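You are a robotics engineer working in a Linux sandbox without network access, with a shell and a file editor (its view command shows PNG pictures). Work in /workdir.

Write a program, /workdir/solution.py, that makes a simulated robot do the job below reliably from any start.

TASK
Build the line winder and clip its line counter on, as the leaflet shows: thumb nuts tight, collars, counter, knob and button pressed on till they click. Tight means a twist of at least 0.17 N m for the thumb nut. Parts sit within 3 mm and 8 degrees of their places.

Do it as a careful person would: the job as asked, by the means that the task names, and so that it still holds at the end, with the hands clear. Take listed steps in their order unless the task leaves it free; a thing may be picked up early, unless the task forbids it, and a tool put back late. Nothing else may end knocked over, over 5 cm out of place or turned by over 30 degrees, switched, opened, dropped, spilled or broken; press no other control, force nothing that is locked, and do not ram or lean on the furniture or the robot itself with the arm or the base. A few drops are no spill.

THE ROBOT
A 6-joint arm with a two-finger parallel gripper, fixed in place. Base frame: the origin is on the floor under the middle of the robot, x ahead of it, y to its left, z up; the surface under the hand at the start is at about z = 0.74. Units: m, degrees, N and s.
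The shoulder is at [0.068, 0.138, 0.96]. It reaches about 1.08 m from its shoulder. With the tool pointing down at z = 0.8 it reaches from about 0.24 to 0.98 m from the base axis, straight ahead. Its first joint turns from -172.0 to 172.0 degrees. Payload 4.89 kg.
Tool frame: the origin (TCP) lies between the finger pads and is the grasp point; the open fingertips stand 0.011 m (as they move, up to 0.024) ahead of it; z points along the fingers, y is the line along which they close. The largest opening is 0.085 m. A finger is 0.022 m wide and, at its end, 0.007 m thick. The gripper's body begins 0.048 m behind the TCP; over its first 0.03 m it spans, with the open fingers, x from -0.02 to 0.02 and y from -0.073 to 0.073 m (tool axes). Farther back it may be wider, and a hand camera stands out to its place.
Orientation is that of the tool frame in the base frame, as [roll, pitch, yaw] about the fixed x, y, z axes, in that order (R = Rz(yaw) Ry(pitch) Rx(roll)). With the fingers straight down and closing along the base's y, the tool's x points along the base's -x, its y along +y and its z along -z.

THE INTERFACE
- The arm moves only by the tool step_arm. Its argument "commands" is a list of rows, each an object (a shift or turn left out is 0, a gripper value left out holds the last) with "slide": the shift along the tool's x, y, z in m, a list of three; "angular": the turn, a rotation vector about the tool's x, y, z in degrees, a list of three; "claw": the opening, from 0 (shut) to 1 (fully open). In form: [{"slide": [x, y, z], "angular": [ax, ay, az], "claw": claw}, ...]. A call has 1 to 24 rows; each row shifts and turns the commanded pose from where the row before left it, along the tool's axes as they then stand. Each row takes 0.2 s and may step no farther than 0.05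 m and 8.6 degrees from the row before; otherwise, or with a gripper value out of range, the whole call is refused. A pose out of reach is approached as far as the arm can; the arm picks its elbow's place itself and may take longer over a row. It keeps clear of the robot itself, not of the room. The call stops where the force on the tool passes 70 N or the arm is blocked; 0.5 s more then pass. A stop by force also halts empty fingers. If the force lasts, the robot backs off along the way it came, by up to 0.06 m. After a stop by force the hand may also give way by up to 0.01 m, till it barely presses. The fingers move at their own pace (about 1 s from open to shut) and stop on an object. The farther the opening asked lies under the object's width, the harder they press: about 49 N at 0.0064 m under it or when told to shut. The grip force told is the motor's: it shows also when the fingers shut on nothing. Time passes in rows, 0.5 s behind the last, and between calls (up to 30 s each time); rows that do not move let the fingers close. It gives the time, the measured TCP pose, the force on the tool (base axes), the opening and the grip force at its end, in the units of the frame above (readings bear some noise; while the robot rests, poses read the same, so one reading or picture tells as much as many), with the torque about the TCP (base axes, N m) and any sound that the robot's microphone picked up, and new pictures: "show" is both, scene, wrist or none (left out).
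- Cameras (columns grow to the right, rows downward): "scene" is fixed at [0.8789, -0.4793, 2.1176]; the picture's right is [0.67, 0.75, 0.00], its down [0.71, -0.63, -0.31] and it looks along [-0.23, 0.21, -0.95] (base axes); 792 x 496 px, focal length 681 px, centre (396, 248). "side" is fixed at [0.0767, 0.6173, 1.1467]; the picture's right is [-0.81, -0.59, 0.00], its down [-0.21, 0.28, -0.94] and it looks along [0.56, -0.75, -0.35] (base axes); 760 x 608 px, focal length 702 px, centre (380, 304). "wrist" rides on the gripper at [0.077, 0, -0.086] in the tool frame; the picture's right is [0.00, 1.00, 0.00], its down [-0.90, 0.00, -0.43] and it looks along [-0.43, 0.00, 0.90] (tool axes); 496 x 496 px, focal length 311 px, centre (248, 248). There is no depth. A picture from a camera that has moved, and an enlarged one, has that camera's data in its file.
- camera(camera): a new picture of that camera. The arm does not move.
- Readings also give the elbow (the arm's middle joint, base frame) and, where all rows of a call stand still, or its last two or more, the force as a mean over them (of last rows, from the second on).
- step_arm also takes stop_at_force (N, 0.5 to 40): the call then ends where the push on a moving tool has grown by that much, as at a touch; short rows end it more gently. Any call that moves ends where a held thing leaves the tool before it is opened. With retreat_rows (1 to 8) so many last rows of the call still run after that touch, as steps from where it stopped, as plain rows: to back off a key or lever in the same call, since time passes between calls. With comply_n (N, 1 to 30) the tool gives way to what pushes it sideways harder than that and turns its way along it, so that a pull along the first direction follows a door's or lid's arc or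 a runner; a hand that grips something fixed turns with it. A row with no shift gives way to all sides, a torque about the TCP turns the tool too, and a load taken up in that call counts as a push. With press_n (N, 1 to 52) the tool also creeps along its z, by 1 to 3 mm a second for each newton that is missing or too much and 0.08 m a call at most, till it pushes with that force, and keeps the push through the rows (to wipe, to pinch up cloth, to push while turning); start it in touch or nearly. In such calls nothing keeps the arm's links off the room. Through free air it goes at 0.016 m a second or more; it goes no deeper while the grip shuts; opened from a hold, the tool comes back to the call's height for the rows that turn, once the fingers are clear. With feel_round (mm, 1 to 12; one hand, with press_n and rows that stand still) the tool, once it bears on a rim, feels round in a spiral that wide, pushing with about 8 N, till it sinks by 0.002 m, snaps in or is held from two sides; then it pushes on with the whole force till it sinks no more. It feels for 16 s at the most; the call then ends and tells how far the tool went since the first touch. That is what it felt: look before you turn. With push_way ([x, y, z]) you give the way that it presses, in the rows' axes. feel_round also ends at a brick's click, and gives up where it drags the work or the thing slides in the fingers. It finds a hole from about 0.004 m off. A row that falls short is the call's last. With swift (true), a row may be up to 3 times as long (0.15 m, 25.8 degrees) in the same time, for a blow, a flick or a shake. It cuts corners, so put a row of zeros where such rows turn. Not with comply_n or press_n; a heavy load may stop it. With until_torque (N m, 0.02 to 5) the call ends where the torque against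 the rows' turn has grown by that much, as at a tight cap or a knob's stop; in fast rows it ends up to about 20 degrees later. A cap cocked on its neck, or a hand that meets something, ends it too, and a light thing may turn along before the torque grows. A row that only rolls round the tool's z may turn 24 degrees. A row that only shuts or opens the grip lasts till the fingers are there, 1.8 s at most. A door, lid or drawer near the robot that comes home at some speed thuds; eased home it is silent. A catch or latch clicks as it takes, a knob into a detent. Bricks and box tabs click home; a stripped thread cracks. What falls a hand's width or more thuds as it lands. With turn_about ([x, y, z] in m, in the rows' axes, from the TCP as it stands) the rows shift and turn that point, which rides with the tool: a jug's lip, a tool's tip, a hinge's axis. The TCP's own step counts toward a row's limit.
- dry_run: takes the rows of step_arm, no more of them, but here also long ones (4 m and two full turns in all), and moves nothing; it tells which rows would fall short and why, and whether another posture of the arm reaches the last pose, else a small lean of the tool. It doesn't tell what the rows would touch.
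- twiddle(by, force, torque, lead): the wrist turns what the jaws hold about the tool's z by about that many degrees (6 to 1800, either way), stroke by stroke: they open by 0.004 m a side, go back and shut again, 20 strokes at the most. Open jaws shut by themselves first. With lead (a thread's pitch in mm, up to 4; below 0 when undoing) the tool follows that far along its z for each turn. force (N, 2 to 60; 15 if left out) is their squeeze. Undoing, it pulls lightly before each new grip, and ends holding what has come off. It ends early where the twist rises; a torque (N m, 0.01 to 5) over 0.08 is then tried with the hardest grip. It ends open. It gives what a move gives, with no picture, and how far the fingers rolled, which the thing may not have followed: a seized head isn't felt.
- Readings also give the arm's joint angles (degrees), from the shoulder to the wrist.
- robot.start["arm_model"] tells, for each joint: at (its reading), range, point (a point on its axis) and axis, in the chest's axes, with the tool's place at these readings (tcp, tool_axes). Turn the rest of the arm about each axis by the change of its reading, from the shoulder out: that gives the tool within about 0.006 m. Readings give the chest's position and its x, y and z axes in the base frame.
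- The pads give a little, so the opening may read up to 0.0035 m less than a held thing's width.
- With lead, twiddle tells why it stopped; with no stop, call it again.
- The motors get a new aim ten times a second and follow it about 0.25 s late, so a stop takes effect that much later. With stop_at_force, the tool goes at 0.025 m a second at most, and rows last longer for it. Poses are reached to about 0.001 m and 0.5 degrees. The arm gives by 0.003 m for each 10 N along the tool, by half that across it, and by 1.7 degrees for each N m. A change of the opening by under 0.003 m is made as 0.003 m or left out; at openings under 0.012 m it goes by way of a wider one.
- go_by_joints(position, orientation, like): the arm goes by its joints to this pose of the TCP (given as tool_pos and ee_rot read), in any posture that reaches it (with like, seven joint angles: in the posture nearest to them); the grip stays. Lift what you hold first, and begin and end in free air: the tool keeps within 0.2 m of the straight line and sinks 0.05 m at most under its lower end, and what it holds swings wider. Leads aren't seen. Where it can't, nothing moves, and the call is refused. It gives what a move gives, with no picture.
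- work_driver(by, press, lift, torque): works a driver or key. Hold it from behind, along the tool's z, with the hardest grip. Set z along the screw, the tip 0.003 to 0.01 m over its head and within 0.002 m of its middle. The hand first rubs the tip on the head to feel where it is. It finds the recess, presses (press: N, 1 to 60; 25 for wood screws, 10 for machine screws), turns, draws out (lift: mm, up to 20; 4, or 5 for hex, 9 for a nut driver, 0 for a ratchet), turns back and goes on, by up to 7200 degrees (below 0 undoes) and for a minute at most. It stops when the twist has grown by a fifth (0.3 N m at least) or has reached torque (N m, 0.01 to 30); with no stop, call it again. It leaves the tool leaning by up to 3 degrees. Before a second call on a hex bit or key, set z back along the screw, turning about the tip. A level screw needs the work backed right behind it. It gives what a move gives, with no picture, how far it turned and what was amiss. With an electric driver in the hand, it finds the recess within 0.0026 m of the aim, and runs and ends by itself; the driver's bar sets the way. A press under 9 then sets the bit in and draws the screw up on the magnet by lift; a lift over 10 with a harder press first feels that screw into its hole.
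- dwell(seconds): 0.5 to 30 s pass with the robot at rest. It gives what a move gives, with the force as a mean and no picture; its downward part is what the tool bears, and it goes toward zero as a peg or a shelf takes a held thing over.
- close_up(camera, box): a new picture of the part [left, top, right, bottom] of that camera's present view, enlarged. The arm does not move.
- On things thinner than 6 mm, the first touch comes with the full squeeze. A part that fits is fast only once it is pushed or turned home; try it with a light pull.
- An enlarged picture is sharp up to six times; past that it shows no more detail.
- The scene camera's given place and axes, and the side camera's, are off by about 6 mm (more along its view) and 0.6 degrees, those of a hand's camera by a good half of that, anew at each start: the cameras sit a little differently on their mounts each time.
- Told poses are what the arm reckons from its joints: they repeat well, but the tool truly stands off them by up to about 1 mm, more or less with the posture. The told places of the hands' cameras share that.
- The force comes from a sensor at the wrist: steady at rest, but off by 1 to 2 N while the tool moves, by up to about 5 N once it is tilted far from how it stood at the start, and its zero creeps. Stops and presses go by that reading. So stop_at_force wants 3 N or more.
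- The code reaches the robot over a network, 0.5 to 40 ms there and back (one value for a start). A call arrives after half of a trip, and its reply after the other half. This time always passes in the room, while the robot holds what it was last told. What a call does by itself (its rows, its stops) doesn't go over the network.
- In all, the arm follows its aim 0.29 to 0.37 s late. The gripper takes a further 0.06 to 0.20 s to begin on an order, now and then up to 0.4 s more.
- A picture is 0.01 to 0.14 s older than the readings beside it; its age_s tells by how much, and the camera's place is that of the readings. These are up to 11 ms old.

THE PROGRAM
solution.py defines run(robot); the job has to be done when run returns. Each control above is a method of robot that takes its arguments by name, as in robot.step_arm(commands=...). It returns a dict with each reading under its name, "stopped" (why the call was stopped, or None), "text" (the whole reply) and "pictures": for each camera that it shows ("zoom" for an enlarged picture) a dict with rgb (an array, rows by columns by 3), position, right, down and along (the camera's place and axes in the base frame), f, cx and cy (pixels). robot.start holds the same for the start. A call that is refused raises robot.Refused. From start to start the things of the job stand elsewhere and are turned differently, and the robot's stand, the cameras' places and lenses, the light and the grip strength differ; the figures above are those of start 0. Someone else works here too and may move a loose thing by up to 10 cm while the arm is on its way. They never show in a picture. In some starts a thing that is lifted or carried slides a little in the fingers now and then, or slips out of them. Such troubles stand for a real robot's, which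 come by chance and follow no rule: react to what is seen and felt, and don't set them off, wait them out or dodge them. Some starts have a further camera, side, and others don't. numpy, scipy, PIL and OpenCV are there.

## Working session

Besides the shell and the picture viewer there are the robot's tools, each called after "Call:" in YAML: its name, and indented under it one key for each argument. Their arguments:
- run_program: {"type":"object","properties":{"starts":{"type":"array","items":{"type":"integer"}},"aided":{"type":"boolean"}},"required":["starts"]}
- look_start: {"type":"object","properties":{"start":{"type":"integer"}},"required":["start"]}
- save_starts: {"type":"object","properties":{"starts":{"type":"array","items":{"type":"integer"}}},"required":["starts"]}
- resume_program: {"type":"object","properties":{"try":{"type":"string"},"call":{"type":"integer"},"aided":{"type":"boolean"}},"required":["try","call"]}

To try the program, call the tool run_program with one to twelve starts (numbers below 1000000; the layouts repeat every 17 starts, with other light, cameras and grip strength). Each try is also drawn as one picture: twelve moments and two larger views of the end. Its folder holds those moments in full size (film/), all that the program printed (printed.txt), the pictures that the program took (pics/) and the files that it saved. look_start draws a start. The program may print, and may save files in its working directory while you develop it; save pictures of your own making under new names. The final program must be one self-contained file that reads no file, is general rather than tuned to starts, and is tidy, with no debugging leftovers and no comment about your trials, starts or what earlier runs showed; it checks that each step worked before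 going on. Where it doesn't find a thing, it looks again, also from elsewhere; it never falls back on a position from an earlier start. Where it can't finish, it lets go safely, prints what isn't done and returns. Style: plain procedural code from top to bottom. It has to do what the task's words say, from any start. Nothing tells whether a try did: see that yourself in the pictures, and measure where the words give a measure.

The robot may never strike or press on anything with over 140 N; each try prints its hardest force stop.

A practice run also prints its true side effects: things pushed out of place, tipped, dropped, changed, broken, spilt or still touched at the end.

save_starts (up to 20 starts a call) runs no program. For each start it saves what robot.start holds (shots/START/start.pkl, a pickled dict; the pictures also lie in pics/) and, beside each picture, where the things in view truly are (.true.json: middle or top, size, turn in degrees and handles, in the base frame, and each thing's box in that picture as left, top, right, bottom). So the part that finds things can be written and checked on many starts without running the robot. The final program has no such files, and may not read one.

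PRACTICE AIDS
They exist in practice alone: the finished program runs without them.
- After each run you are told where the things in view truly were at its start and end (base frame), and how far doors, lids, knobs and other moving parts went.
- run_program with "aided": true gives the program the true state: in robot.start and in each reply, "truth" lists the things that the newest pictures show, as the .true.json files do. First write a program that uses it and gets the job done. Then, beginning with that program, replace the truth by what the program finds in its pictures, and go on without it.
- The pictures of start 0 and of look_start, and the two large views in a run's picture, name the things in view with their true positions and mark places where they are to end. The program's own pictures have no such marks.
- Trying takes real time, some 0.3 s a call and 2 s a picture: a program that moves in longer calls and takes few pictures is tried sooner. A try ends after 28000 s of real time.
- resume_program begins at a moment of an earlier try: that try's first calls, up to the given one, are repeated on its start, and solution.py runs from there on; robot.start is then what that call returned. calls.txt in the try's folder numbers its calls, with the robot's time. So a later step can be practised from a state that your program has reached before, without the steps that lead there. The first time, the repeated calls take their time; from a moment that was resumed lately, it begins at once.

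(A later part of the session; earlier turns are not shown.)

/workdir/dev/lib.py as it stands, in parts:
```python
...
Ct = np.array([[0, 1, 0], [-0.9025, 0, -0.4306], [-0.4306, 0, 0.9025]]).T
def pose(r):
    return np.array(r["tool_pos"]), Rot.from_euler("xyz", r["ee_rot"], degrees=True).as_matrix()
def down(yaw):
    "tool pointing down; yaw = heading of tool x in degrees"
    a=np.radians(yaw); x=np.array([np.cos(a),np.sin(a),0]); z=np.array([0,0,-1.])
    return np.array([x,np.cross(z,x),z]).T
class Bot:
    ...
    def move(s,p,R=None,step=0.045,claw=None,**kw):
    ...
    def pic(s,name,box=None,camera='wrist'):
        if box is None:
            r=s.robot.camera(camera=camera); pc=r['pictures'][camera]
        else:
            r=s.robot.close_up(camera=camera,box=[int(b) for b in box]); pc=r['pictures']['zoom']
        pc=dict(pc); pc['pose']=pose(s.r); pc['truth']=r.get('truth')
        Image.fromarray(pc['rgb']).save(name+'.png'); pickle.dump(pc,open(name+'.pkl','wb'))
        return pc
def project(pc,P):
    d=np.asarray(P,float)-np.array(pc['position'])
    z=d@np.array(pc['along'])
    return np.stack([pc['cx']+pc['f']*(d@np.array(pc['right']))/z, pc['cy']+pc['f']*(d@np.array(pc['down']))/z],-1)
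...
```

View /workdir/m0.png

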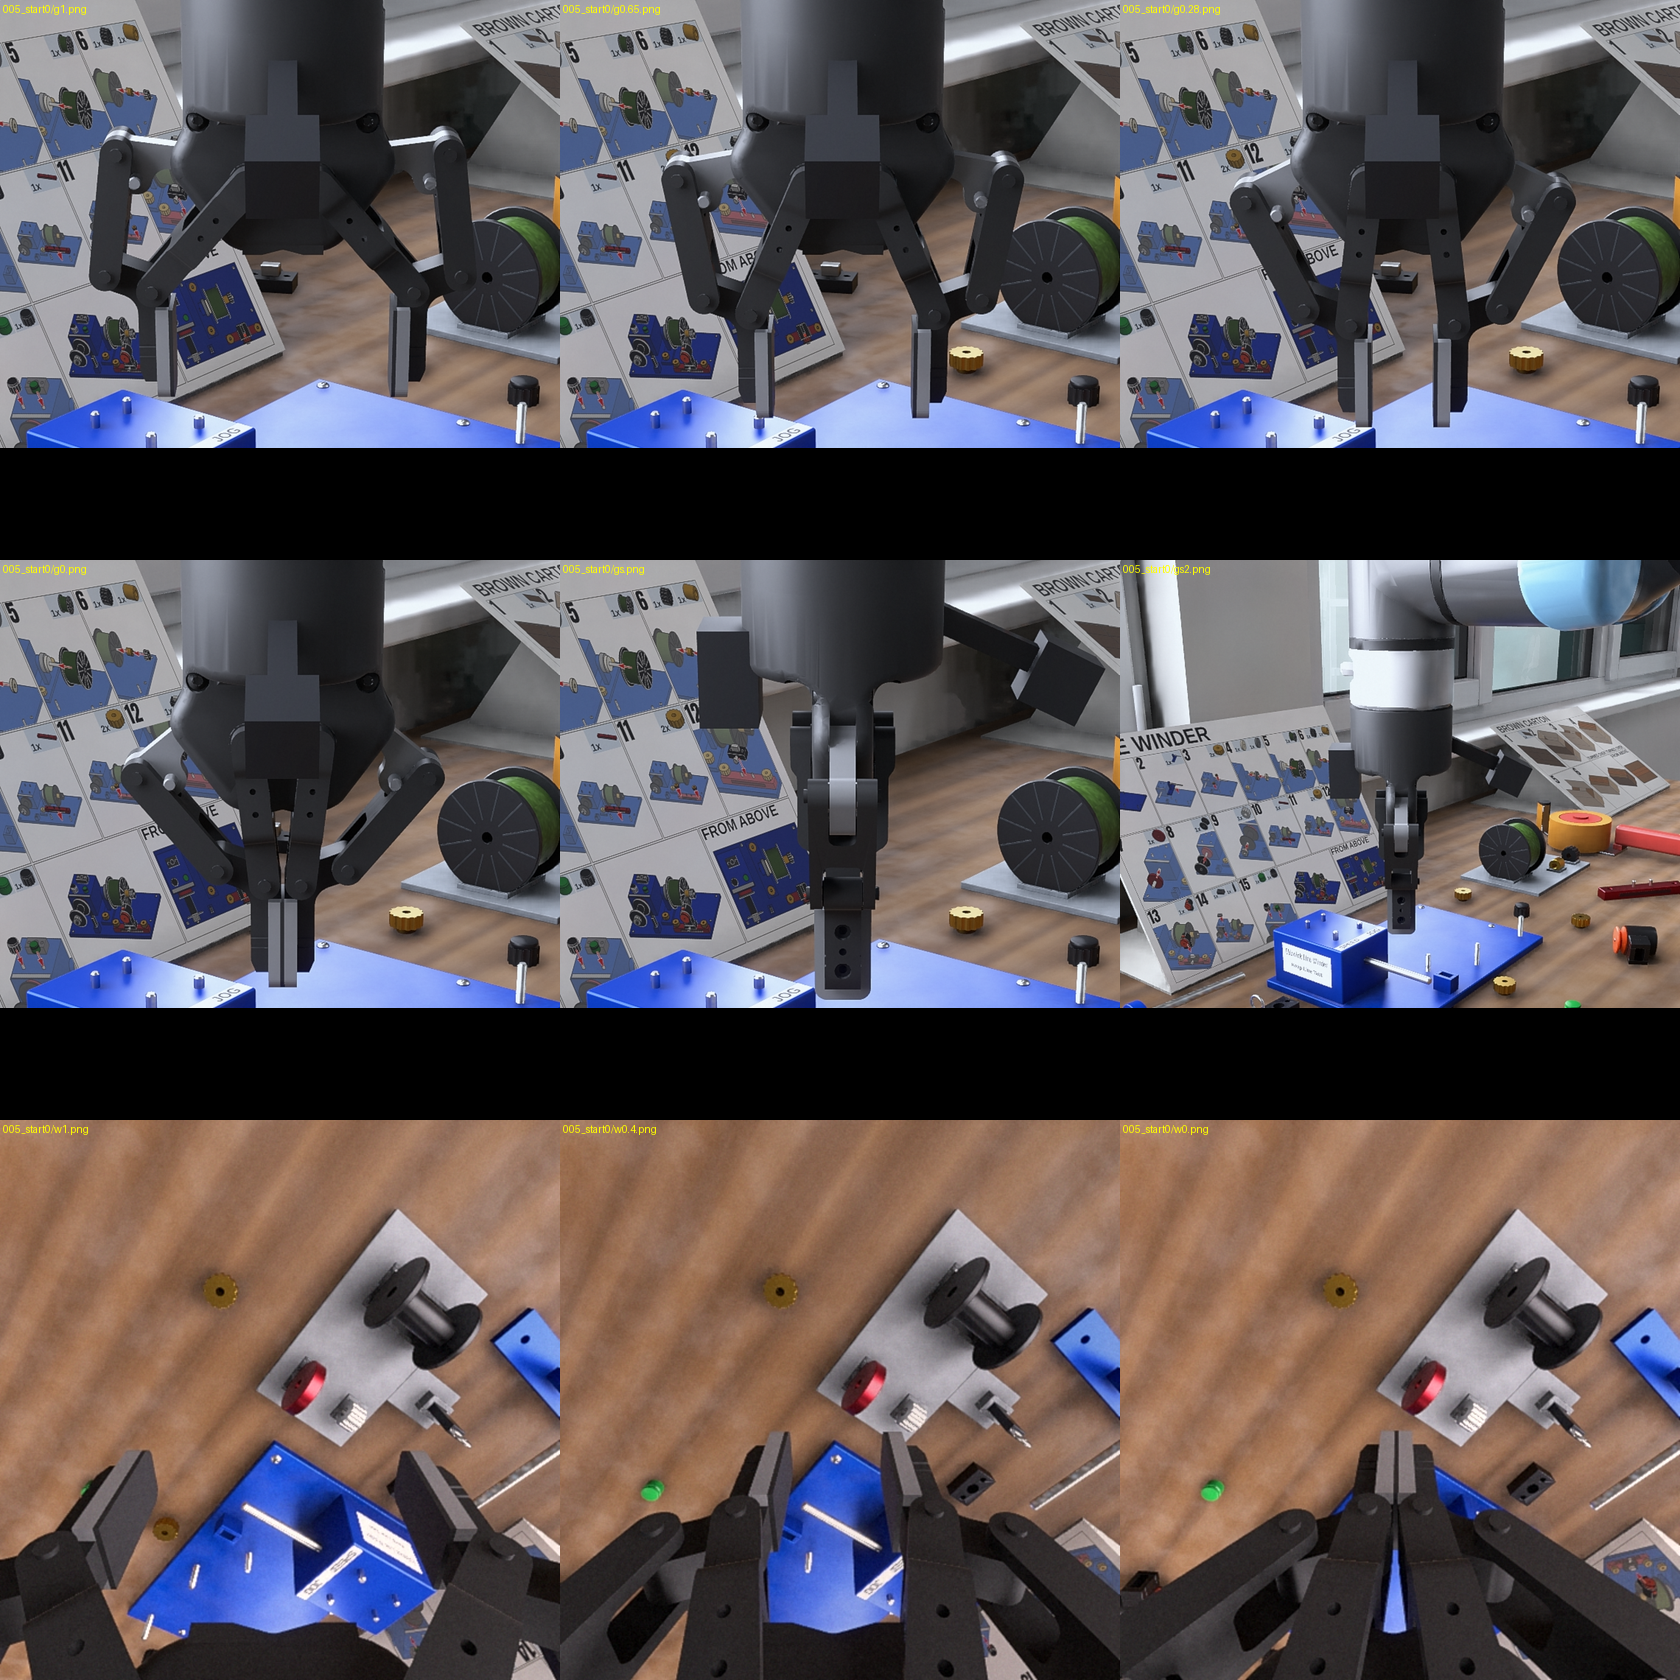

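```bash
cd /workdir; cat > dev/fit0.py <<'EOF'
"""offline geometry fitting; everything in mm"""
import numpy as np, pickle, cv2
from scipy.spatial.transform import Rotation as Rot
from scipy.optimize import least_squares
np.set_printoptions(suppress=True,precision=2,linewidth=170)
def box(c,s,solid=True): return ('box',np.array(c,float),np.array(s,float)/2,2,solid)
def cyl(c,d,l,ax=2,solid=True):
    h=np.full(3,d/2.); h[ax]=l/2; return ('cyl',np.array(c,float),h,ax,solid)
def T_(p=(0,0,0),rv=(0,0,0)):
    T=np.eye(4); T[:3,:3]=Rot.from_rotvec(np.radians(rv)).as_matrix(); T[:3,3]=p; return T
def ap(T,P): return P@T[:3,:3].T+T[:3,3]
def samples(shape,ref,eye,sp):
    P=[];D=[];E=np.eye(3)
    for (k,c,h,ax,_),(_,_,h0,_,_) in zip(shape,ref):
        if k=='box':
            for a in range(3):
                n=int(2*h0[a]/sp)
                if n<1: continue
                t=((np.arange(n)+.5)/n*2-1)*h[a]; i,j=(a+1)%3,(a+2)%3
                for s1 in(-1,1):
                    for s2 in(-1,1):
                        P.append(c+np.outer(t,E[a])+s1*h[i]*E[i]+s2*h[j]*E[j]); D.append(np.tile(E[a],(n,1)))
        else:
            i,j=(ax+1)%3,(ax+2)%3; n=max(20,int(2*np.pi*h0[i]/sp)); t=np.arange(n)*2*np.pi/n
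            for s in(-1,1):
                P.append(c+h[i]*(np.outer(np.cos(t),E[i])+np.outer(np.sin(t),E[j]))+s*h[ax]*E[ax]); D.append(np.outer(-np.sin(t),E[i])+np.outer(np.cos(t),E[j]))
            e=eye-c; a0=np.arctan2(e[j],e[i]); da=np.arccos(min(1,h[i]/np.hypot(e[i],e[j])))
            n=int(2*h0[ax]/sp)
            if n<1: continue
            t=((np.arange(n)+.5)/n*2-1)*h[ax]
            for a in(a0-da,a0+da):
                P.append(c+h[i]*(np.cos(a)*E[i]+np.sin(a)*E[j])+np.outer(t,E[ax])); D.append(np.tile(E[ax],(n,1)))
    return np.vstack(P),np.vstack(D)
def hidden(shape,P,eye,shrink=.3):
    out=np.zeros(len(P),bool); d=eye-P; d[np.abs(d)<1e-9]=1e-9
    for k,c,h,ax,solid in shape:
        if not solid: continue
        o=P-c; h=h-shrink; t1=(-h-o)/d; t2=(h-o)/d
        lo=np.minimum(t1,t2).max(1); hi=np.maximum(t1,t2).min(1)
        if k=='cyl':
            ij=[(ax+1)%3,(ax+2)%3]; a=(d[:,ij]**2).sum(1); b=(o[:,ij]*d[:,ij]).sum(1); q=b*b-a*((o[:,ij]**2).sum(1)-h[ij[0]]**2)
            s=np.sqrt(np.maximum(q,0)); lo=np.maximum(lo,(-b-s)/a); hi=np.minimum(hi,(-b+s)/a)
        out|=(hi>np.maximum(lo,0))&(lo<1)
    return out
def load(n):
    pc=pickle.load(open(f'/workdir/runs/{n}.pkl','rb')); C=np.eye(4); M=np.array([pc['right'],pc['down'],pc['along']]).T
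    C[:3,:3]=Rot.from_matrix(M).as_matrix(); C[:3,3]=np.array(pc['position'])*1000
    return dict(C=C,f=pc['f'],c=np.array([pc['cx'],pc['cy']]),rgb=pc['rgb'],im=cv2.GaussianBlur(np.log(pc['rgb'].astype(np.float32)+20),(0,0),.9),name=n)
def proj(v,Pc): return v['c']-.5+v['f']*Pc[:,:2]/Pc[:,2:]
def fit(views,fun,x0,sig,ranges=(3,2,1,.6,.5),sp=1.5,free_view=0.0):
    """fun(x,i)->(shape, T_cam_part) ; sig prior sigma"""
    x=np.array(x0,float); sig=np.array(sig,float)
    refs=[fun(x,i)[0] for i in range(len(views))]
    for rg in ranges:
        cor=[]
        for i,v in enumerate(views):
            sh,M=fun(x,i); eye=np.linalg.inv(M)[:3,3]; P,D=samples(sh,refs[i],eye,sp); Pc=ap(M,P); uv=proj(v,Pc)
            t=proj(v,ap(M,P+D*.01))-uv; t/=np.linalg.norm(t,axis=1)[:,None]+1e-12; n=t[:,::-1]*[1,-1]
            sc=v['f']/np.median(Pc[:,2]); r=int(max(3,rg*sc)); H,W=v['im'].shape[:2]
            ok=~hidden(sh,P,eye)&(uv>3).all(1)&(uv<[W-4,H-4]).all(1)
            idx=np.where(ok)[0]; s=np.arange(-r-1,r+2)
            if not len(idx): cor.append(None); continue
            pr=0
            for k in(-1.5,0,1.5):
                q=(uv[idx,None]+n[idx,None]*s[None,:,None]+t[idx,None]*k).astype(np.float32)
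                pr=pr+cv2.remap(v['im'],q[...,0],q[...,1],cv2.INTER_LINEAR,borderMode=cv2.BORDER_REPLICATE)/3
            g=np.linalg.norm(np.gradient(pr,axis=1),axis=2)
            pk=(g[:,1:-1]>g[:,:-2])&(g[:,1:-1]>=g[:,2:])
            w=g[:,1:-1]*pk*np.exp(-.5*(s[1:-1]/(.8*r))**2); j=w.argmax(1)+1; a=np.arange(len(idx))
            off=s[j]+.5*(g[a,j-1]-g[a,j+1])/np.minimum(g[a,j-1]-2*g[a,j]+g[a,j+1],-1e-6)
            good=(w.max(1)>.04); wt=np.sqrt(np.clip(g[a,j]/.15,0,1))
            cor.append((idx[good],(uv[idx]+n[idx]*off[:,None])[good],n[idx][good],sc,wt[good],uv[idx]))
        def res(x):
            o=[]
            for i,v in enumerate(views):
                if cor[i] is None: continue
                sh,M=fun(x,i); P,D=samples(sh,refs[i],np.linalg.inv(M)[:3,3],sp); idx,q,n,sc,wt,_=cor[i]
                e=((proj(v,ap(M,P[idx]))-q)*n).sum(1)/sc; c=max(rg/4,.6/sc)
                o.append(wt*np.sign(e)*np.sqrt(np.log1p((e/c)**2)))
            return np.concatenate(o+[(x-x0)/sig])
        x=least_squares(res,x,diff_step=None,max_nfev=4,x_scale=sig).x
    for i,v in enumerate(views):
        sh,M=fun(x,i); eye=np.linalg.inv(M)[:3,3]; P,D=samples(sh,refs[i],eye,sp); im=v['rgb'].copy()
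        for u in proj(v,ap(M,P[~hidden(sh,P,eye)])): cv2.circle(im,(int(u[0]*8),int(u[1]*8)),6,(0,255,0),-1,cv2.LINE_AA,3)
        v['out']=im
    return x
def show(views,out,cols=4):
    ims=[v['out'] for v in views]
    while len(ims)%cols: ims.append(ims[0]*0)
    cv2.imwrite(out,np.vstack([np.hstack(ims[i:i+cols]) for i in range(0,len(ims),cols)])[...,::-1])
CAL=T_((-.2,1.1,-3.0),np.degrees([-0.0035,0.0038,-0.0027]))
def fit_part(names,shape_fn,dims,pose,sig_pose=(3,3,.3,.1,.1,3),cal=None,vs=.3,**kw):
    cal=CAL if cal is None else cal
    views=[load(n) for n in names]; keys=list(dims); nk=len(keys)
    def fun(x,i):
        d=dict(zip(keys,x)); T=T_(x[nk:nk+3])@T_(rv=(0,0,x[nk+5]))@T_(rv=(0,x[nk+4],0))@T_(rv=(x[nk+3],0,0))
        return shape_fn(**d),np.linalg.inv(T_(x[nk+6+3*i:nk+9+3*i])@views[i]['C']@cal)@T
    x0=np.r_[[dims[k] for k in keys],pose,np.zeros(3*len(views))]
    x=fit(views,fun,x0,np.r_[np.full(nk,1.5),sig_pose,np.full(3*len(views),vs*.3)],**kw)
    print({k:round(float(a),2) for k,a in zip(keys,x)},x[nk:nk+6],np.abs(x[nk+6:]).max())
    return views
EOF
cat > dev/t2.py <<'EOF'
from fit0 import *
V=['180_45','180_90','270_60','90_60']
N=lambda o,k=0,vv=V:[f'004_start0/{o}_{v}_{k}' for v in vv]
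def up(L,W,H,hs,hd,pw,pt,az,al,ad,pc):
    return [box((0,0,H/2),(L,W,H)),cyl((hs/2,0,H/2),hd,H,2,False),cyl((-hs/2,0,H/2),hd,H,2,False),box((0,pc,(az+H)/2),(pw,pt,az-H)),cyl((0,pc,az),pw,pt,1),cyl((0,(pc-pt/2-al)/2,az),ad,al+pc-pt/2,1)]
v=fit_part(N('up'),up,dict(L=144,W=32,H=8,hs=112,hd=7.4,pw=28,pt=12,az=59,al=119,ad=8,pc=0),(634.1,261.4,740,0,0,-5))
def rail(L,W,H,hs,hd,ps,pd,ph):
    return [box((0,0,H/2),(L,W,H))]+[cyl((s*hs/2,0,H/2),hd,H,2,False) for s in(-1,1)]+[cyl((s*ps/2,0,H+ph/2),pd,ph) for s in(-1,1)]
v+=fit_part(N('rail'),rail,dict(L=132,W=22,H=14,hs=106,hd=7.4,ps=28,pd=5,ph=9),(440,-479,740,0,0,-130))
def shoe(L,W,H,hs,hd,tl,tw,th,sd,sl,kd,kl,sz):
    return [box((0,0,H/2),(W,L,H)),box((0,0,H+th/2),(tw,tl,th))]+[cyl((0,s*hs/2,H/2),hd,H,2,False) for s in(-1,1)]+[cyl((-W/2-sl/2,0,sz),sd,sl,0),cyl((-W/2-sl-kl/2,0,sz),kd,kl,0)]
v+=fit_part(N('shoe',0,['180_45','270_60','90_60']),shoe,dict(L=42,W=24,H=12,hs=28,hd=6,tl=16,tw=10,th=10,sd=5,sl=10,kd=11,kl=7,sz=6),(840.9,-400.4,740,0,0,115),ranges=(1.5,1,.6,.5,.4),sp=1)
show(v,'../m0.png')
def block(L,W,H,hs,hd,cd):
    return [box((0,0,H/2),(W,L,H)),cyl((0,0,H/2),cd,H,2,False)]+[cyl((0,s*hs/2,H/2),hd,H,2,False) for s in(-1,1)]
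v=fit_part(N('block'),block,dict(L=38,W=24,H=14,hs=26,hd=6,cd=12),(609.7,110.4,740,0,0,0),ranges=(1.5,1,.6,.5,.4),sp=1)
def nut(D,hd,H,b):
    return [cyl((0,0,(H+b)/2),D,H-b),cyl((0,0,H/2),hd,H,2,False)]
v=fit_part(N('nut'),nut,dict(D=23,hd=6.4,H=14.5,b=4),(642,-300.7,740,0,0,0),ranges=(1.5,1,.6,.5,.4),sp=1)
EOF
cd dev; time python3 t2.py
```

```text
{'L': 143.13, 'W': 35.4, 'H': 7.76, 'hs': 111.6, 'hd': 6.72, 'pw': 31.57, 'pt': 10.85, 'az': 57.46, 'al': 118.29, 'ad': 7.59, 'pc': -0.02} [634.1  261.3  740.41   0.12  -0.28  -5.04] 0.23353743571455862
{'L': 131.63, 'W': 21.58, 'H': 13.44, 'hs': 106.05, 'hd': 6.8, 'ps': 28.07, 'pd': 5.1, 'ph': 8.93} [ 440.39 -478.96  739.66   -0.21    0.07 -129.72] 0.3405897586260326
{'L': 41.58, 'W': 25.66, 'H': 11.65, 'hs': 28.03, 'hd': 5.91, 'tl': 15.57, 'tw': 9.48, 'th': 9.47, 'sd': 4.56, 'sl': 9.43, 'kd': 10.46, 'kl': 5.47, 'sz': 5.76} [ 840.92 -400.42  739.71   -0.14    0.09  114.85] 0.17251799060018025
{'L': 37.76, 'W': 23.73, 'H': 13.62, 'hs': 26.0, 'hd': 5.76, 'cd': 11.74} [609.71 110.42 739.85   0.04   0.18   0.16] 0.31103939377405077
{'D': 23.06, 'hd': 6.54, 'H': 14.15, 'b': 4.49} [ 641.99 -300.73  740.01   -0.01    0.03    0.04] 0.12899465210026223
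real	0m7.146s
user	0m12.198s
sys	0m0.204s
```

View /workdir/m0.png

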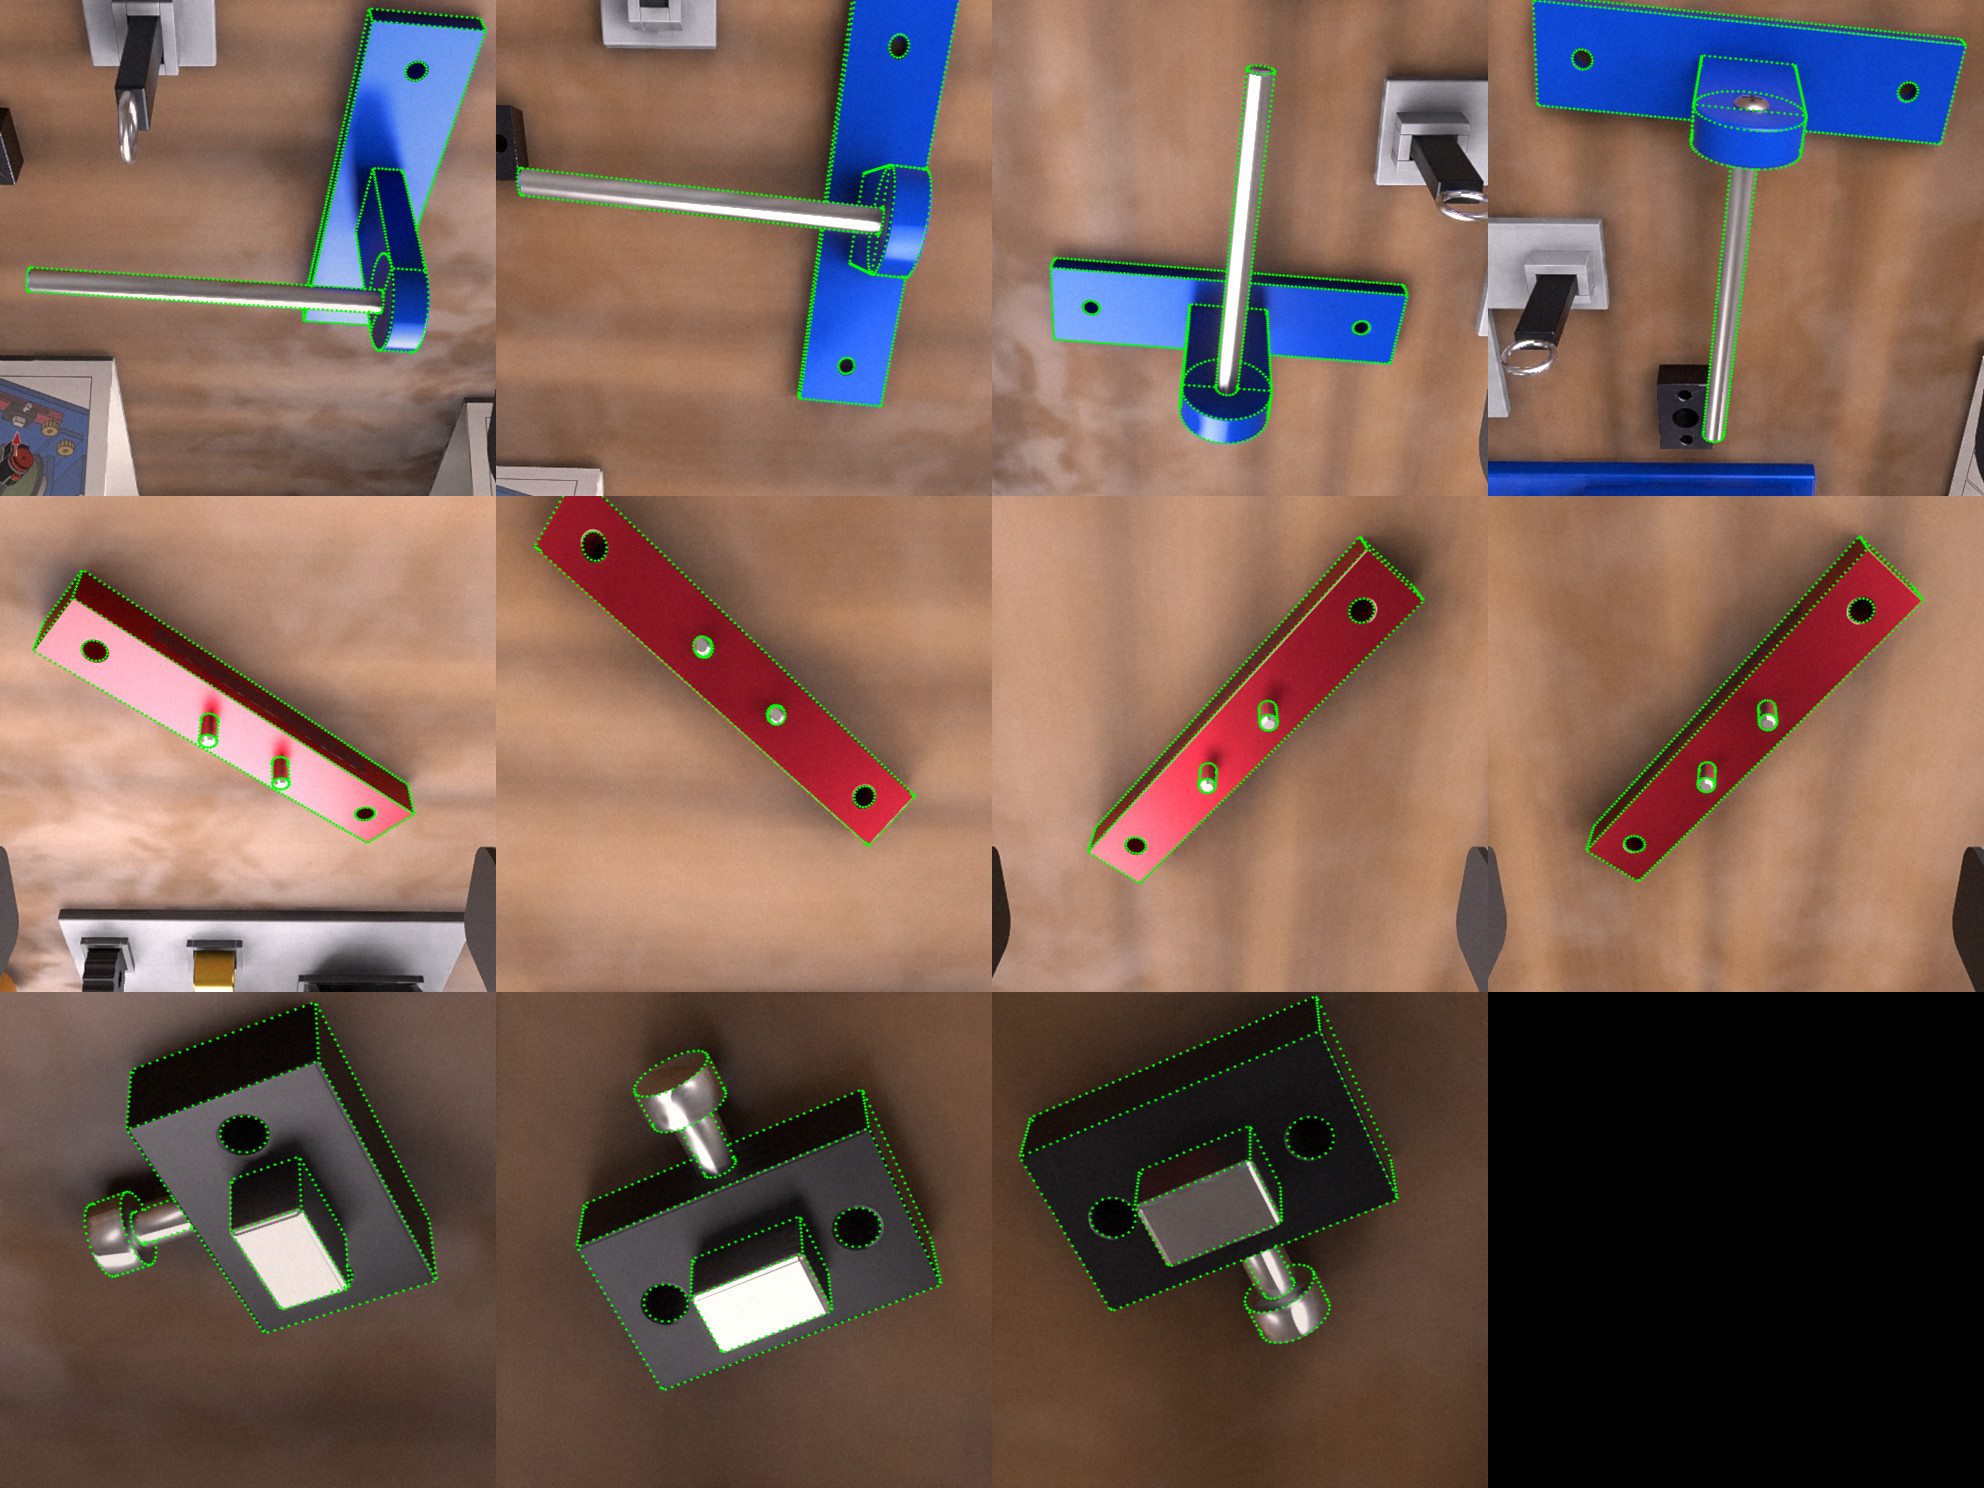

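```bash
cd /workdir; cat > dev/t3.py <<'EOF'
from fit0 import *
V=['180_45','180_90','270_60','90_60']
N=lambda o,k=0,vv=V:[f'004_start0/{o}_{v}_{k}' for v in vv]
def base(L,W,H,mx,my,ml,mw,mh,sy,sz,st,ux,uy,uh,rx,ry,rh,kx,ky,by,kh,bh,px,py,ph,ox,oy,ol,ow,oh,il,iw):
    return [box((0,0,H/2),(W,L,H)),box((mx,my,(mh+H)/2),(ml,mw,mh-H)),cyl(((st+mx-ml/2)/2,sy,sz),7.8,mx-ml/2-st,0)]+[cyl((ux+s*56,uy,(uh+H)/2),5.9,uh-H) for s in(-1,1)]+[cyl((rx,ry+s*53,(rh+H)/2),5.9,rh-H) for s in(-1,1)]+[cyl((kx,ky,(kh+mh)/2),6,kh-mh),cyl((kx,by,(bh+mh)/2),5.5,bh-mh)]+[cyl((px,py+s*13,(ph+mh)/2),5,ph-mh) for s in(-1,1)]+[box((ox,oy,(oh+H)/2),(ol,ow,oh-H)),box((ox,oy,(oh+H)/2),(il,iw,oh-H),False)]
v=fit_part(N('base')+[f'004_start0/base_{v}_full' for v in V],base,dict(L=296,W=194,H=8,mx=37,my=105.5,ml=98,mw=78,mh=70,sy=105.5,sz=48,st=-96,ux=19,uy=23,uh=30,rx=-72,ry=-79,rh=36,kx=13,ky=125,by=85,kh=79,bh=78,px=60,py=105.5,ph=78,ox=-79,oy=49,ol=22,ow=17,oh=28,il=13,iw=8.6),(573,-81,740,0,0,0),sp=2,ranges=(3,2,1.5,1,1))
v=v[:4]
def counter(fl,fw,fh,nl,nw,nh,dd,dl,dx,dz,wd,w1,w2,wt,bx,bs,bz,il,iw):
    return [box((0,0,fh/2),(fl,fw,fh)),box((0,0,fh+nh/2),(nl,nw,nh)),cyl((dx,0,dz),dd,dl,0),cyl((w1,0,dz),wd,wt,0),cyl((w2,0,dz),wd,wt,0),box((bx,0,bz),(bs,bs,6)),box((0,0,5),(il,iw,10),False)]
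v+=fit_part(N('counter'),counter,dict(fl=26,fw=26,fh=12,nl=26,nw=26,nh=10,dd=37,dl=36,dx=0,dz=35,wd=32,w1=-20,w2=-28,wt=2,bx=-12,bs=7,bz=54,il=10.6,iw=16.6),(348,-242,754.6,-83,0,211),sig_pose=(3,3,3,3,1,3),sp=1,ranges=(4,3,2,1.5,1,.6,.5))
def spool(D,L,t,d,h): return [cyl((0,s*(L-t)/2,0),D,t,1) for s in(-1,1)]+[cyl((0,0,0),d,L-2*t,1),cyl((0,0,0),h,L,1,False)]
def disc(D,L,h): return [cyl((0,0,0),D,L,1),cyl((0,0,0),h,L,1,False)]
S=(2,2,2,.5,.01,2); kw=dict(sig_pose=S,ranges=(2,1.5,1,.6,.5))
v+=fit_part(N('rackB'),spool,dict(D=90,L=54,t=5,d=74,h=9),(630,-422,790,0,0,0),**kw)
fit_part(N('rackA',3),spool,dict(D=56,L=54,t=4,d=22,h=9),(486,228,773,0,0,90),**kw)
for nm,k,D,L,c,y in [('rackA',2,46,10,(456,135,769),90),('rackA',2,22.5,14,(508,135,757),90),('rackB',1,44,12,(654,-496,768),0),('rackB',1,36,8,(654,-544,764),0),('rackB',1,20,18,(586,-493,756),0),('rackB',1,26,14,(586,-543,759),0)]:
    fit_part(N(nm,k),disc,dict(D=D,L=L,h=9),(*c,0,0,y),**kw)
def guide(a,b,h,rd,rz): return [box((0,0,h/2),(a,b,h)),cyl((0,0,rz),rd,2.5,1)]
fit_part(N('rackA',1),guide,dict(a=12,b=8,h=48,rd=19,rz=56),(562,182,746,0,0,0),sig_pose=(2,2,.1,1,1,2))
def rack(a,b,h): return [box((0,0,h/2),(a,b,h))]
fit_part(N('rackB',0),rack,dict(a=130,b=190,h=6),(622,-476,740,0,0,0),sig_pose=(5,5,.1,.1,.1,2),ranges=(10,6,4,2,1))
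fit_part(N('rackA',0),rack,dict(a=108,b=170,h=6),(482,185,740,0,0,0),sig_pose=(5,5,.1,.1,.1,2),ranges=(10,6,4,2,1))
show(v,'../m0.png')
EOF
cd dev; time python3 t3.py
```

```text
{'L': 297.34, 'W': 192.86, 'H': 9.63, 'mx': 37.84, 'my': 105.56, 'ml': 97.5, 'mw': 78.24, 'mh': 71.04, 'sy': 105.31, 'sz': 47.29, 'st': -95.23, 'ux': 19.93, 'uy': 22.44, 'uh': 29.44, 'rx': -71.67, 'ry': -79.55, 'rh': 35.17, 'kx': 13.6, 'ky': 124.75, 'by': 84.54, 'kh': 80.07, 'bh': 77.28, 'px': 59.53, 'py': 105.92, 'ph': 79.31, 'ox': -78.22, 'oy': 48.23, 'ol': 22.8, 'ow': 16.67, 'oh': 27.08, 'il': 14.12, 'iw': 8.17} [572.79 -80.53 740.24   0.05  -0.03  -0.  ] 0.4317527953116811
{'fl': 20.57, 'fw': 28.84, 'fh': 10.91, 'nl': 30.36, 'nw': 28.86, 'nh': 10.27, 'dd': 36.1, 'dl': 35.86, 'dx': 0.08, 'dz': 32.96, 'wd': 33.26, 'w1': -17.92, 'w2': -26.12, 'wt': 0.0, 'bx': -10.52, 'bs': 8.2, 'bz': 52.84, 'il': 12.62, 'iw': 16.22} [ 349.42 -241.49  753.07  -82.68    0.92  211.27] 0.28432210854561807
{'D': 88.56, 'L': 53.7, 't': 4.86, 'd': 74.16, 'h': 8.62} [ 630.1  -422.22  789.49   -0.09   -0.     -0.  ] 0.3022066942562129
{'D': 54.58, 'L': 53.79, 't': 3.94, 'd': 21.87, 'h': 8.97} [486.21 227.95 772.89  -0.12   0.    90.02] 0.4856443943506424
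{'D': 45.2, 'L': 9.8, 'h': 8.57} [456.53 135.11 768.29  -0.     0.    90.  ] 0.20087499157641395
{'D': 23.04, 'L': 14.6, 'h': 9.12} [508.14 134.73 757.34  -2.45  -0.    89.75] 0.1967269547584894
{'D': 43.75, 'L': 11.13, 'h': 8.45} [ 654.2  -496.09  767.12    0.81    0.      0.19] 0.11299974564395908
{'D': 34.59, 'L': 8.14, 'h': 9.22} [ 654.16 -544.14  763.4    -0.12   -0.     -0.13] 0.10318308070938005
{'D': 19.44, 'L': 17.24, 'h': 8.29} [ 586.22 -493.09  755.18    1.05    0.     -0.09] 0.12447979129628399
{'D': 27.57, 'L': 13.69, 'h': 8.29} [ 586.35 -543.11  758.72   -0.1     0.      0.12] 0.20580266882514398
{'a': 13.73, 'b': 7.96, 'h': 47.91, 'rd': 16.94, 'rz': 55.07} [561.34 182.05 745.98   0.03   0.74  -0.19] 0.14744106891849756
{'a': 137.4, 'b': 184.75, 'h': 5.62} [ 627.25 -469.49  739.98   -0.02   -0.28    0.04] 0.16934532458457377
{'a': 95.53, 'b': 169.46, 'h': 5.06} [480.45 186.98 740.05   0.07  -0.18   0.04] 0.14830344587643218
real	0m29.850s
user	0m42.053s
sys	0m0.254s
```

View /workdir/m0.png

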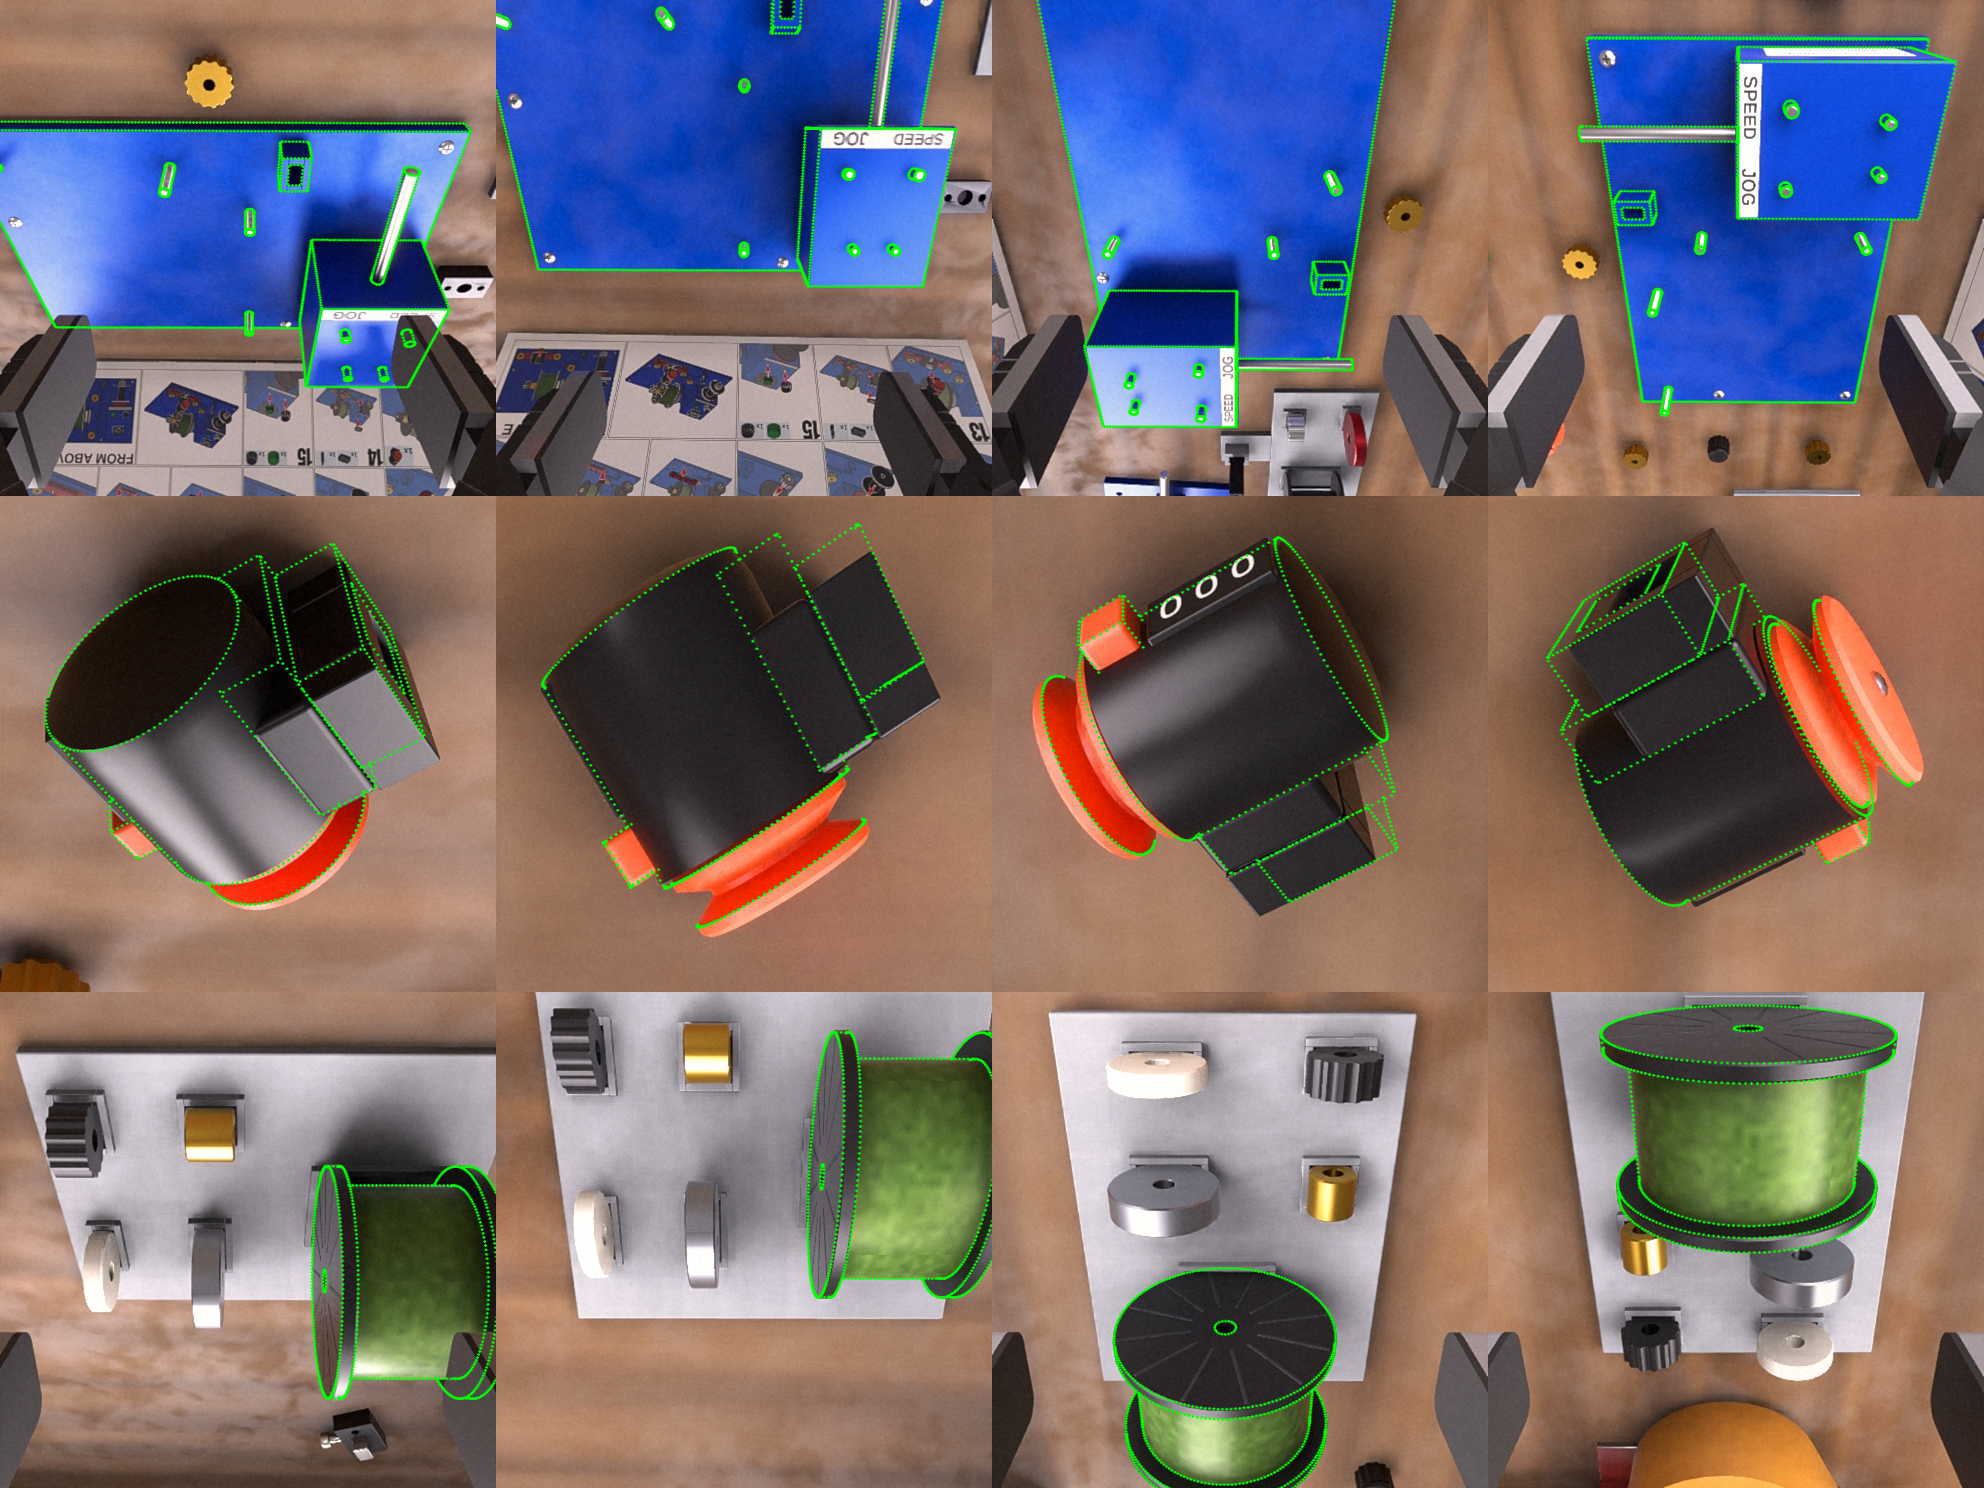

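```bash
cd /workdir; cat > solution.py <<'EOF'
import sys; sys.path.insert(0,'/workdir/dev')
from lib import *
def run(robot):
    b=Bot(robot)
    def shot(name,c,rad,az,el,dist=0.2,full=False):
        c=np.array(c); a,e=np.radians([az,el])
        d=np.array([np.cos(a)*np.cos(e),np.sin(a)*np.cos(e),np.sin(e)])
        cam=c+d*dist
        h=-np.array([np.cos(a),np.sin(a),0])
        tilt=max(0,(90-el)-25)
        R=Rot.from_rotvec(np.cross(h,[0,0,1])*np.radians(tilt)).as_matrix()@down(az)
        p=cam-R@np.array([0.077,0,-0.086])
        p0,R0=pose(b.r)
        y0=np.degrees(np.arctan2(R0[1,0],R0[0,0]))%360
        b.move([p0[0],p0[1],max(p0[2],0.96)],down(y0))
        for yy in np.linspace(y0,az,int(abs(az-y0)//120)+2)[1:-1]: b.move([p[0],p[1],max(p[2],0.96)],down(yy))
        b.move([p[0],p[1],max(p[2],0.96)],down(az))
        b.move(p,R); b.r=robot.dwell(seconds=0.5)
        pc=dict(position=cam,right=R@Ct[:,0],down=R@Ct[:,1],along=R@Ct[:,2],f=311,cx=248,cy=248)
        if full: b.pic(name+'_full')
        for k,(cc,rr) in enumerate(rad):
            cc=np.array(cc if cc is not None else c)
            u,v=project(pc,cc); w=max(42,311*rr/((cc-cam)@pc['along']))
            u=np.clip(u,w,496-w); v=np.clip(v,w,496-w)
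            b.pic(f'{name}_{k}',[u-w,v-w,u+w,v+w])
    for az,el in [(180,80),(180,50),(90,60),(270,60)]:
        t=f'_{az}_{el}'
        shot('motor'+t,[0.61,0.025,0.81],[(None,0.06)],az,el,0.22)
        shot('sock'+t,[0.51,-0.01,0.77],[(None,0.065)],az,el,0.26)
        shot('stud'+t,[0.592,-0.058,0.76],[(None,0.08)],az,el,0.28)
        shot('rstud'+t,[0.501,-0.16,0.76],[(None,0.075)],az,el,0.22)
        shot('btn'+t,[0.370,-0.080,0.747],[(None,0.02)],az,el,0.2)
        shot('knob'+t,[0.545,-0.297,0.747],[(None,0.02)],az,el,0.2)
    shot('rail_a',[0.44,-0.479,0.752],[(None,0.075)],140,45,0.22)
    shot('rail_b',[0.44,-0.479,0.752],[(None,0.075)],310,45,0.22)
    shot('nut_low',[0.642,-0.301,0.747],[(None,0.02),([0.545,-0.297,0.747],0.02)],180,25,0.3)
    shot('btn_low',[0.370,-0.080,0.747],[(None,0.02),([0.447,-0.079,0.747],0.02)],260,25,0.3)
    b.pic('n1',[405,470,455,520],'side');b.pic('n2',[510,380,560,420],'side');b.pic('n3',[465,295,515,335],'side')
EOF
cat > dev/t4.py <<'EOF'
from fit0 import *
V=['180_45','180_90','270_60','90_60']
N=lambda o,k=0,vv=V:[f'004_start0/{o}_{v}_{k}' for v in vv]
def counter(fl,fw,fh,nl,nw,nh,dd,dl,dx,dz,wd,w1,w2,bx,bs,bz,il,iw,px,pl,pz):
    return [box((0,0,fh/2),(fl,fw,fh)),box((0,0,fh+nh/2),(nl,nw,nh)),cyl((dx,0,dz),dd,dl,0),cyl((w1,0,dz),wd,1.6,0),cyl((w2,0,dz),wd,1.6,0),cyl(((w1+w2)/2,0,dz),23,w1-w2,0),box((bx,0,bz),(bs,bs,6)),box((px,0,pz),(pl,9,3)),box((0,0,5),(il,iw,10),False)]
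v=fit_part(N('counter'),counter,dict(fl=22,fw=28.8,fh=11,nl=22,nw=28.8,nh=10,dd=36.4,dl=36,dx=4.5,dz=33,wd=33,w1=-15,w2=-22.5,bx=-7,bs=7.5,bz=53,il=10.6,iw=16.6,px=10,pl=21,pz=51),(353.3,-239.2,753.07,-82.7,0,211.2),sig_pose=(3,3,3,3,.1,3),sp=1,ranges=(1.5,1.5,1,.6,.5))
show(v,'../m0.png')
EOF
cd dev; time python3 t4.py
```

```text
{'fl': 22.39, 'fw': 28.4, 'fh': 10.93, 'nl': 22.19, 'nw': 28.25, 'nh': 10.25, 'dd': 34.82, 'dl': 35.95, 'dx': 4.95, 'dz': 32.91, 'wd': 33.4, 'w1': -13.95, 'w2': -22.11, 'bx': -5.87, 'bs': 7.96, 'bz': 52.87, 'il': 11.1, 'iw': 16.49, 'px': 10.16, 'pl': 23.68, 'pz': 50.19} [ 353.36 -239.01  753.41  -82.68    0.21  211.17] 0.2786947450733924
real	0m5.431s
user	0m6.765s
sys	0m0.159s
```

Call:
run_program:
  starts: [0]

```text
start 0: the program ran to its end; ended at 154 s after 148 calls; force stops 0; side effects: none; picture: runs/006_start0/film.png
truly, at the start (base frame, m): axle upright middle [0.629, 0.211, 0.777], turned 85.0 degrees; brake hub middle [0.654, -0.496, 0.768], turned 0.0 degrees; felt washer middle [0.654, -0.544, 0.764], turned 0.0 degrees; braid spool middle [0.63, -0.422, 0.79], turned 0.0 degrees; brass spacer middle [0.586, -0.493, 0.756], turned 0.0 degrees; drive disc middle [0.456, 0.135, 0.769], turned -90.0 degrees; empty take-up spool middle [0.486, 0.228, 0.773], turned -90.0 degrees; counter rail middle [0.44, -0.479, 0.752], turned -130.0 degrees; counter shoe middle [0.844, -0.407, 0.751], turned 25.0 degrees; line guide middle [0.562, 0.182, 0.779], turned -90.0 degrees; tool block middle [0.609, 0.11, 0.747], turned -90.0 degrees; axle collar middle [0.586, -0.543, 0.759], turned 0.0 degrees; shaft collar middle [0.508, 0.135, 0.757], turned -90.0 degrees; clip-on line counter middle [0.367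, -0.263, 0.758], turned 121.0 degrees; thumb nut middle [0.365, 0.154, 0.747], turned -165.0 degrees; thumb nut middle [0.642, -0.301, 0.747], turned -132.0 degrees
truly, at the end (base frame, m): axle upright middle [0.629, 0.211, 0.777], turned 85.0 degrees; brake hub middle [0.654, -0.496, 0.768], turned 0.0 degrees; felt washer middle [0.654, -0.544, 0.764], turned 0.0 degrees; braid spool middle [0.63, -0.422, 0.79], turned 0.0 degrees; brass spacer middle [0.586, -0.493, 0.756], turned 0.0 degrees; drive disc middle [0.456, 0.135, 0.769], turned -90.0 degrees; empty take-up spool middle [0.486, 0.228, 0.773], turned -90.0 degrees; counter rail middle [0.44, -0.479, 0.752], turned -130.0 degrees; counter shoe middle [0.844, -0.407, 0.751], turned 25.0 degrees; line guide middle [0.562, 0.182, 0.779], turned -90.0 degrees; tool block middle [0.609, 0.11, 0.747], turned -90.0 degrees; axle collar middle [0.586, -0.543, 0.759], turned 0.0 degrees; shaft collar middle [0.508, 0.135, 0.757], turned -90.0 degrees; clip-on line counter middle [0.367, -0.263, 0.758], turned 121.0 degrees; thumb nut middle [0.365, 0.154, 0.747], turned -165.0 degrees; thumb nut middle [0.642, -0.301, 0.747], turned -132.0 degrees
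move [ 0.3381 -0.08    0.8371] err [-0.6  0.1 18.9] [ 0.   2.6 -0.1] None [0.0, 0.7, -0.7] [-53.6, -27.5, 0.0, 158.6, 138.5, 80.1, -52.9]
move [ 0.4746 -0.5202  0.8531] err [ 3.1  1.8 97.4] [-16.24  -9.03 -16.7 ] None [0.4, -0.2, -0.9] [-62.5, 27.2, 0.0, 84.2, 109.9, 90.7, -175.5]
```

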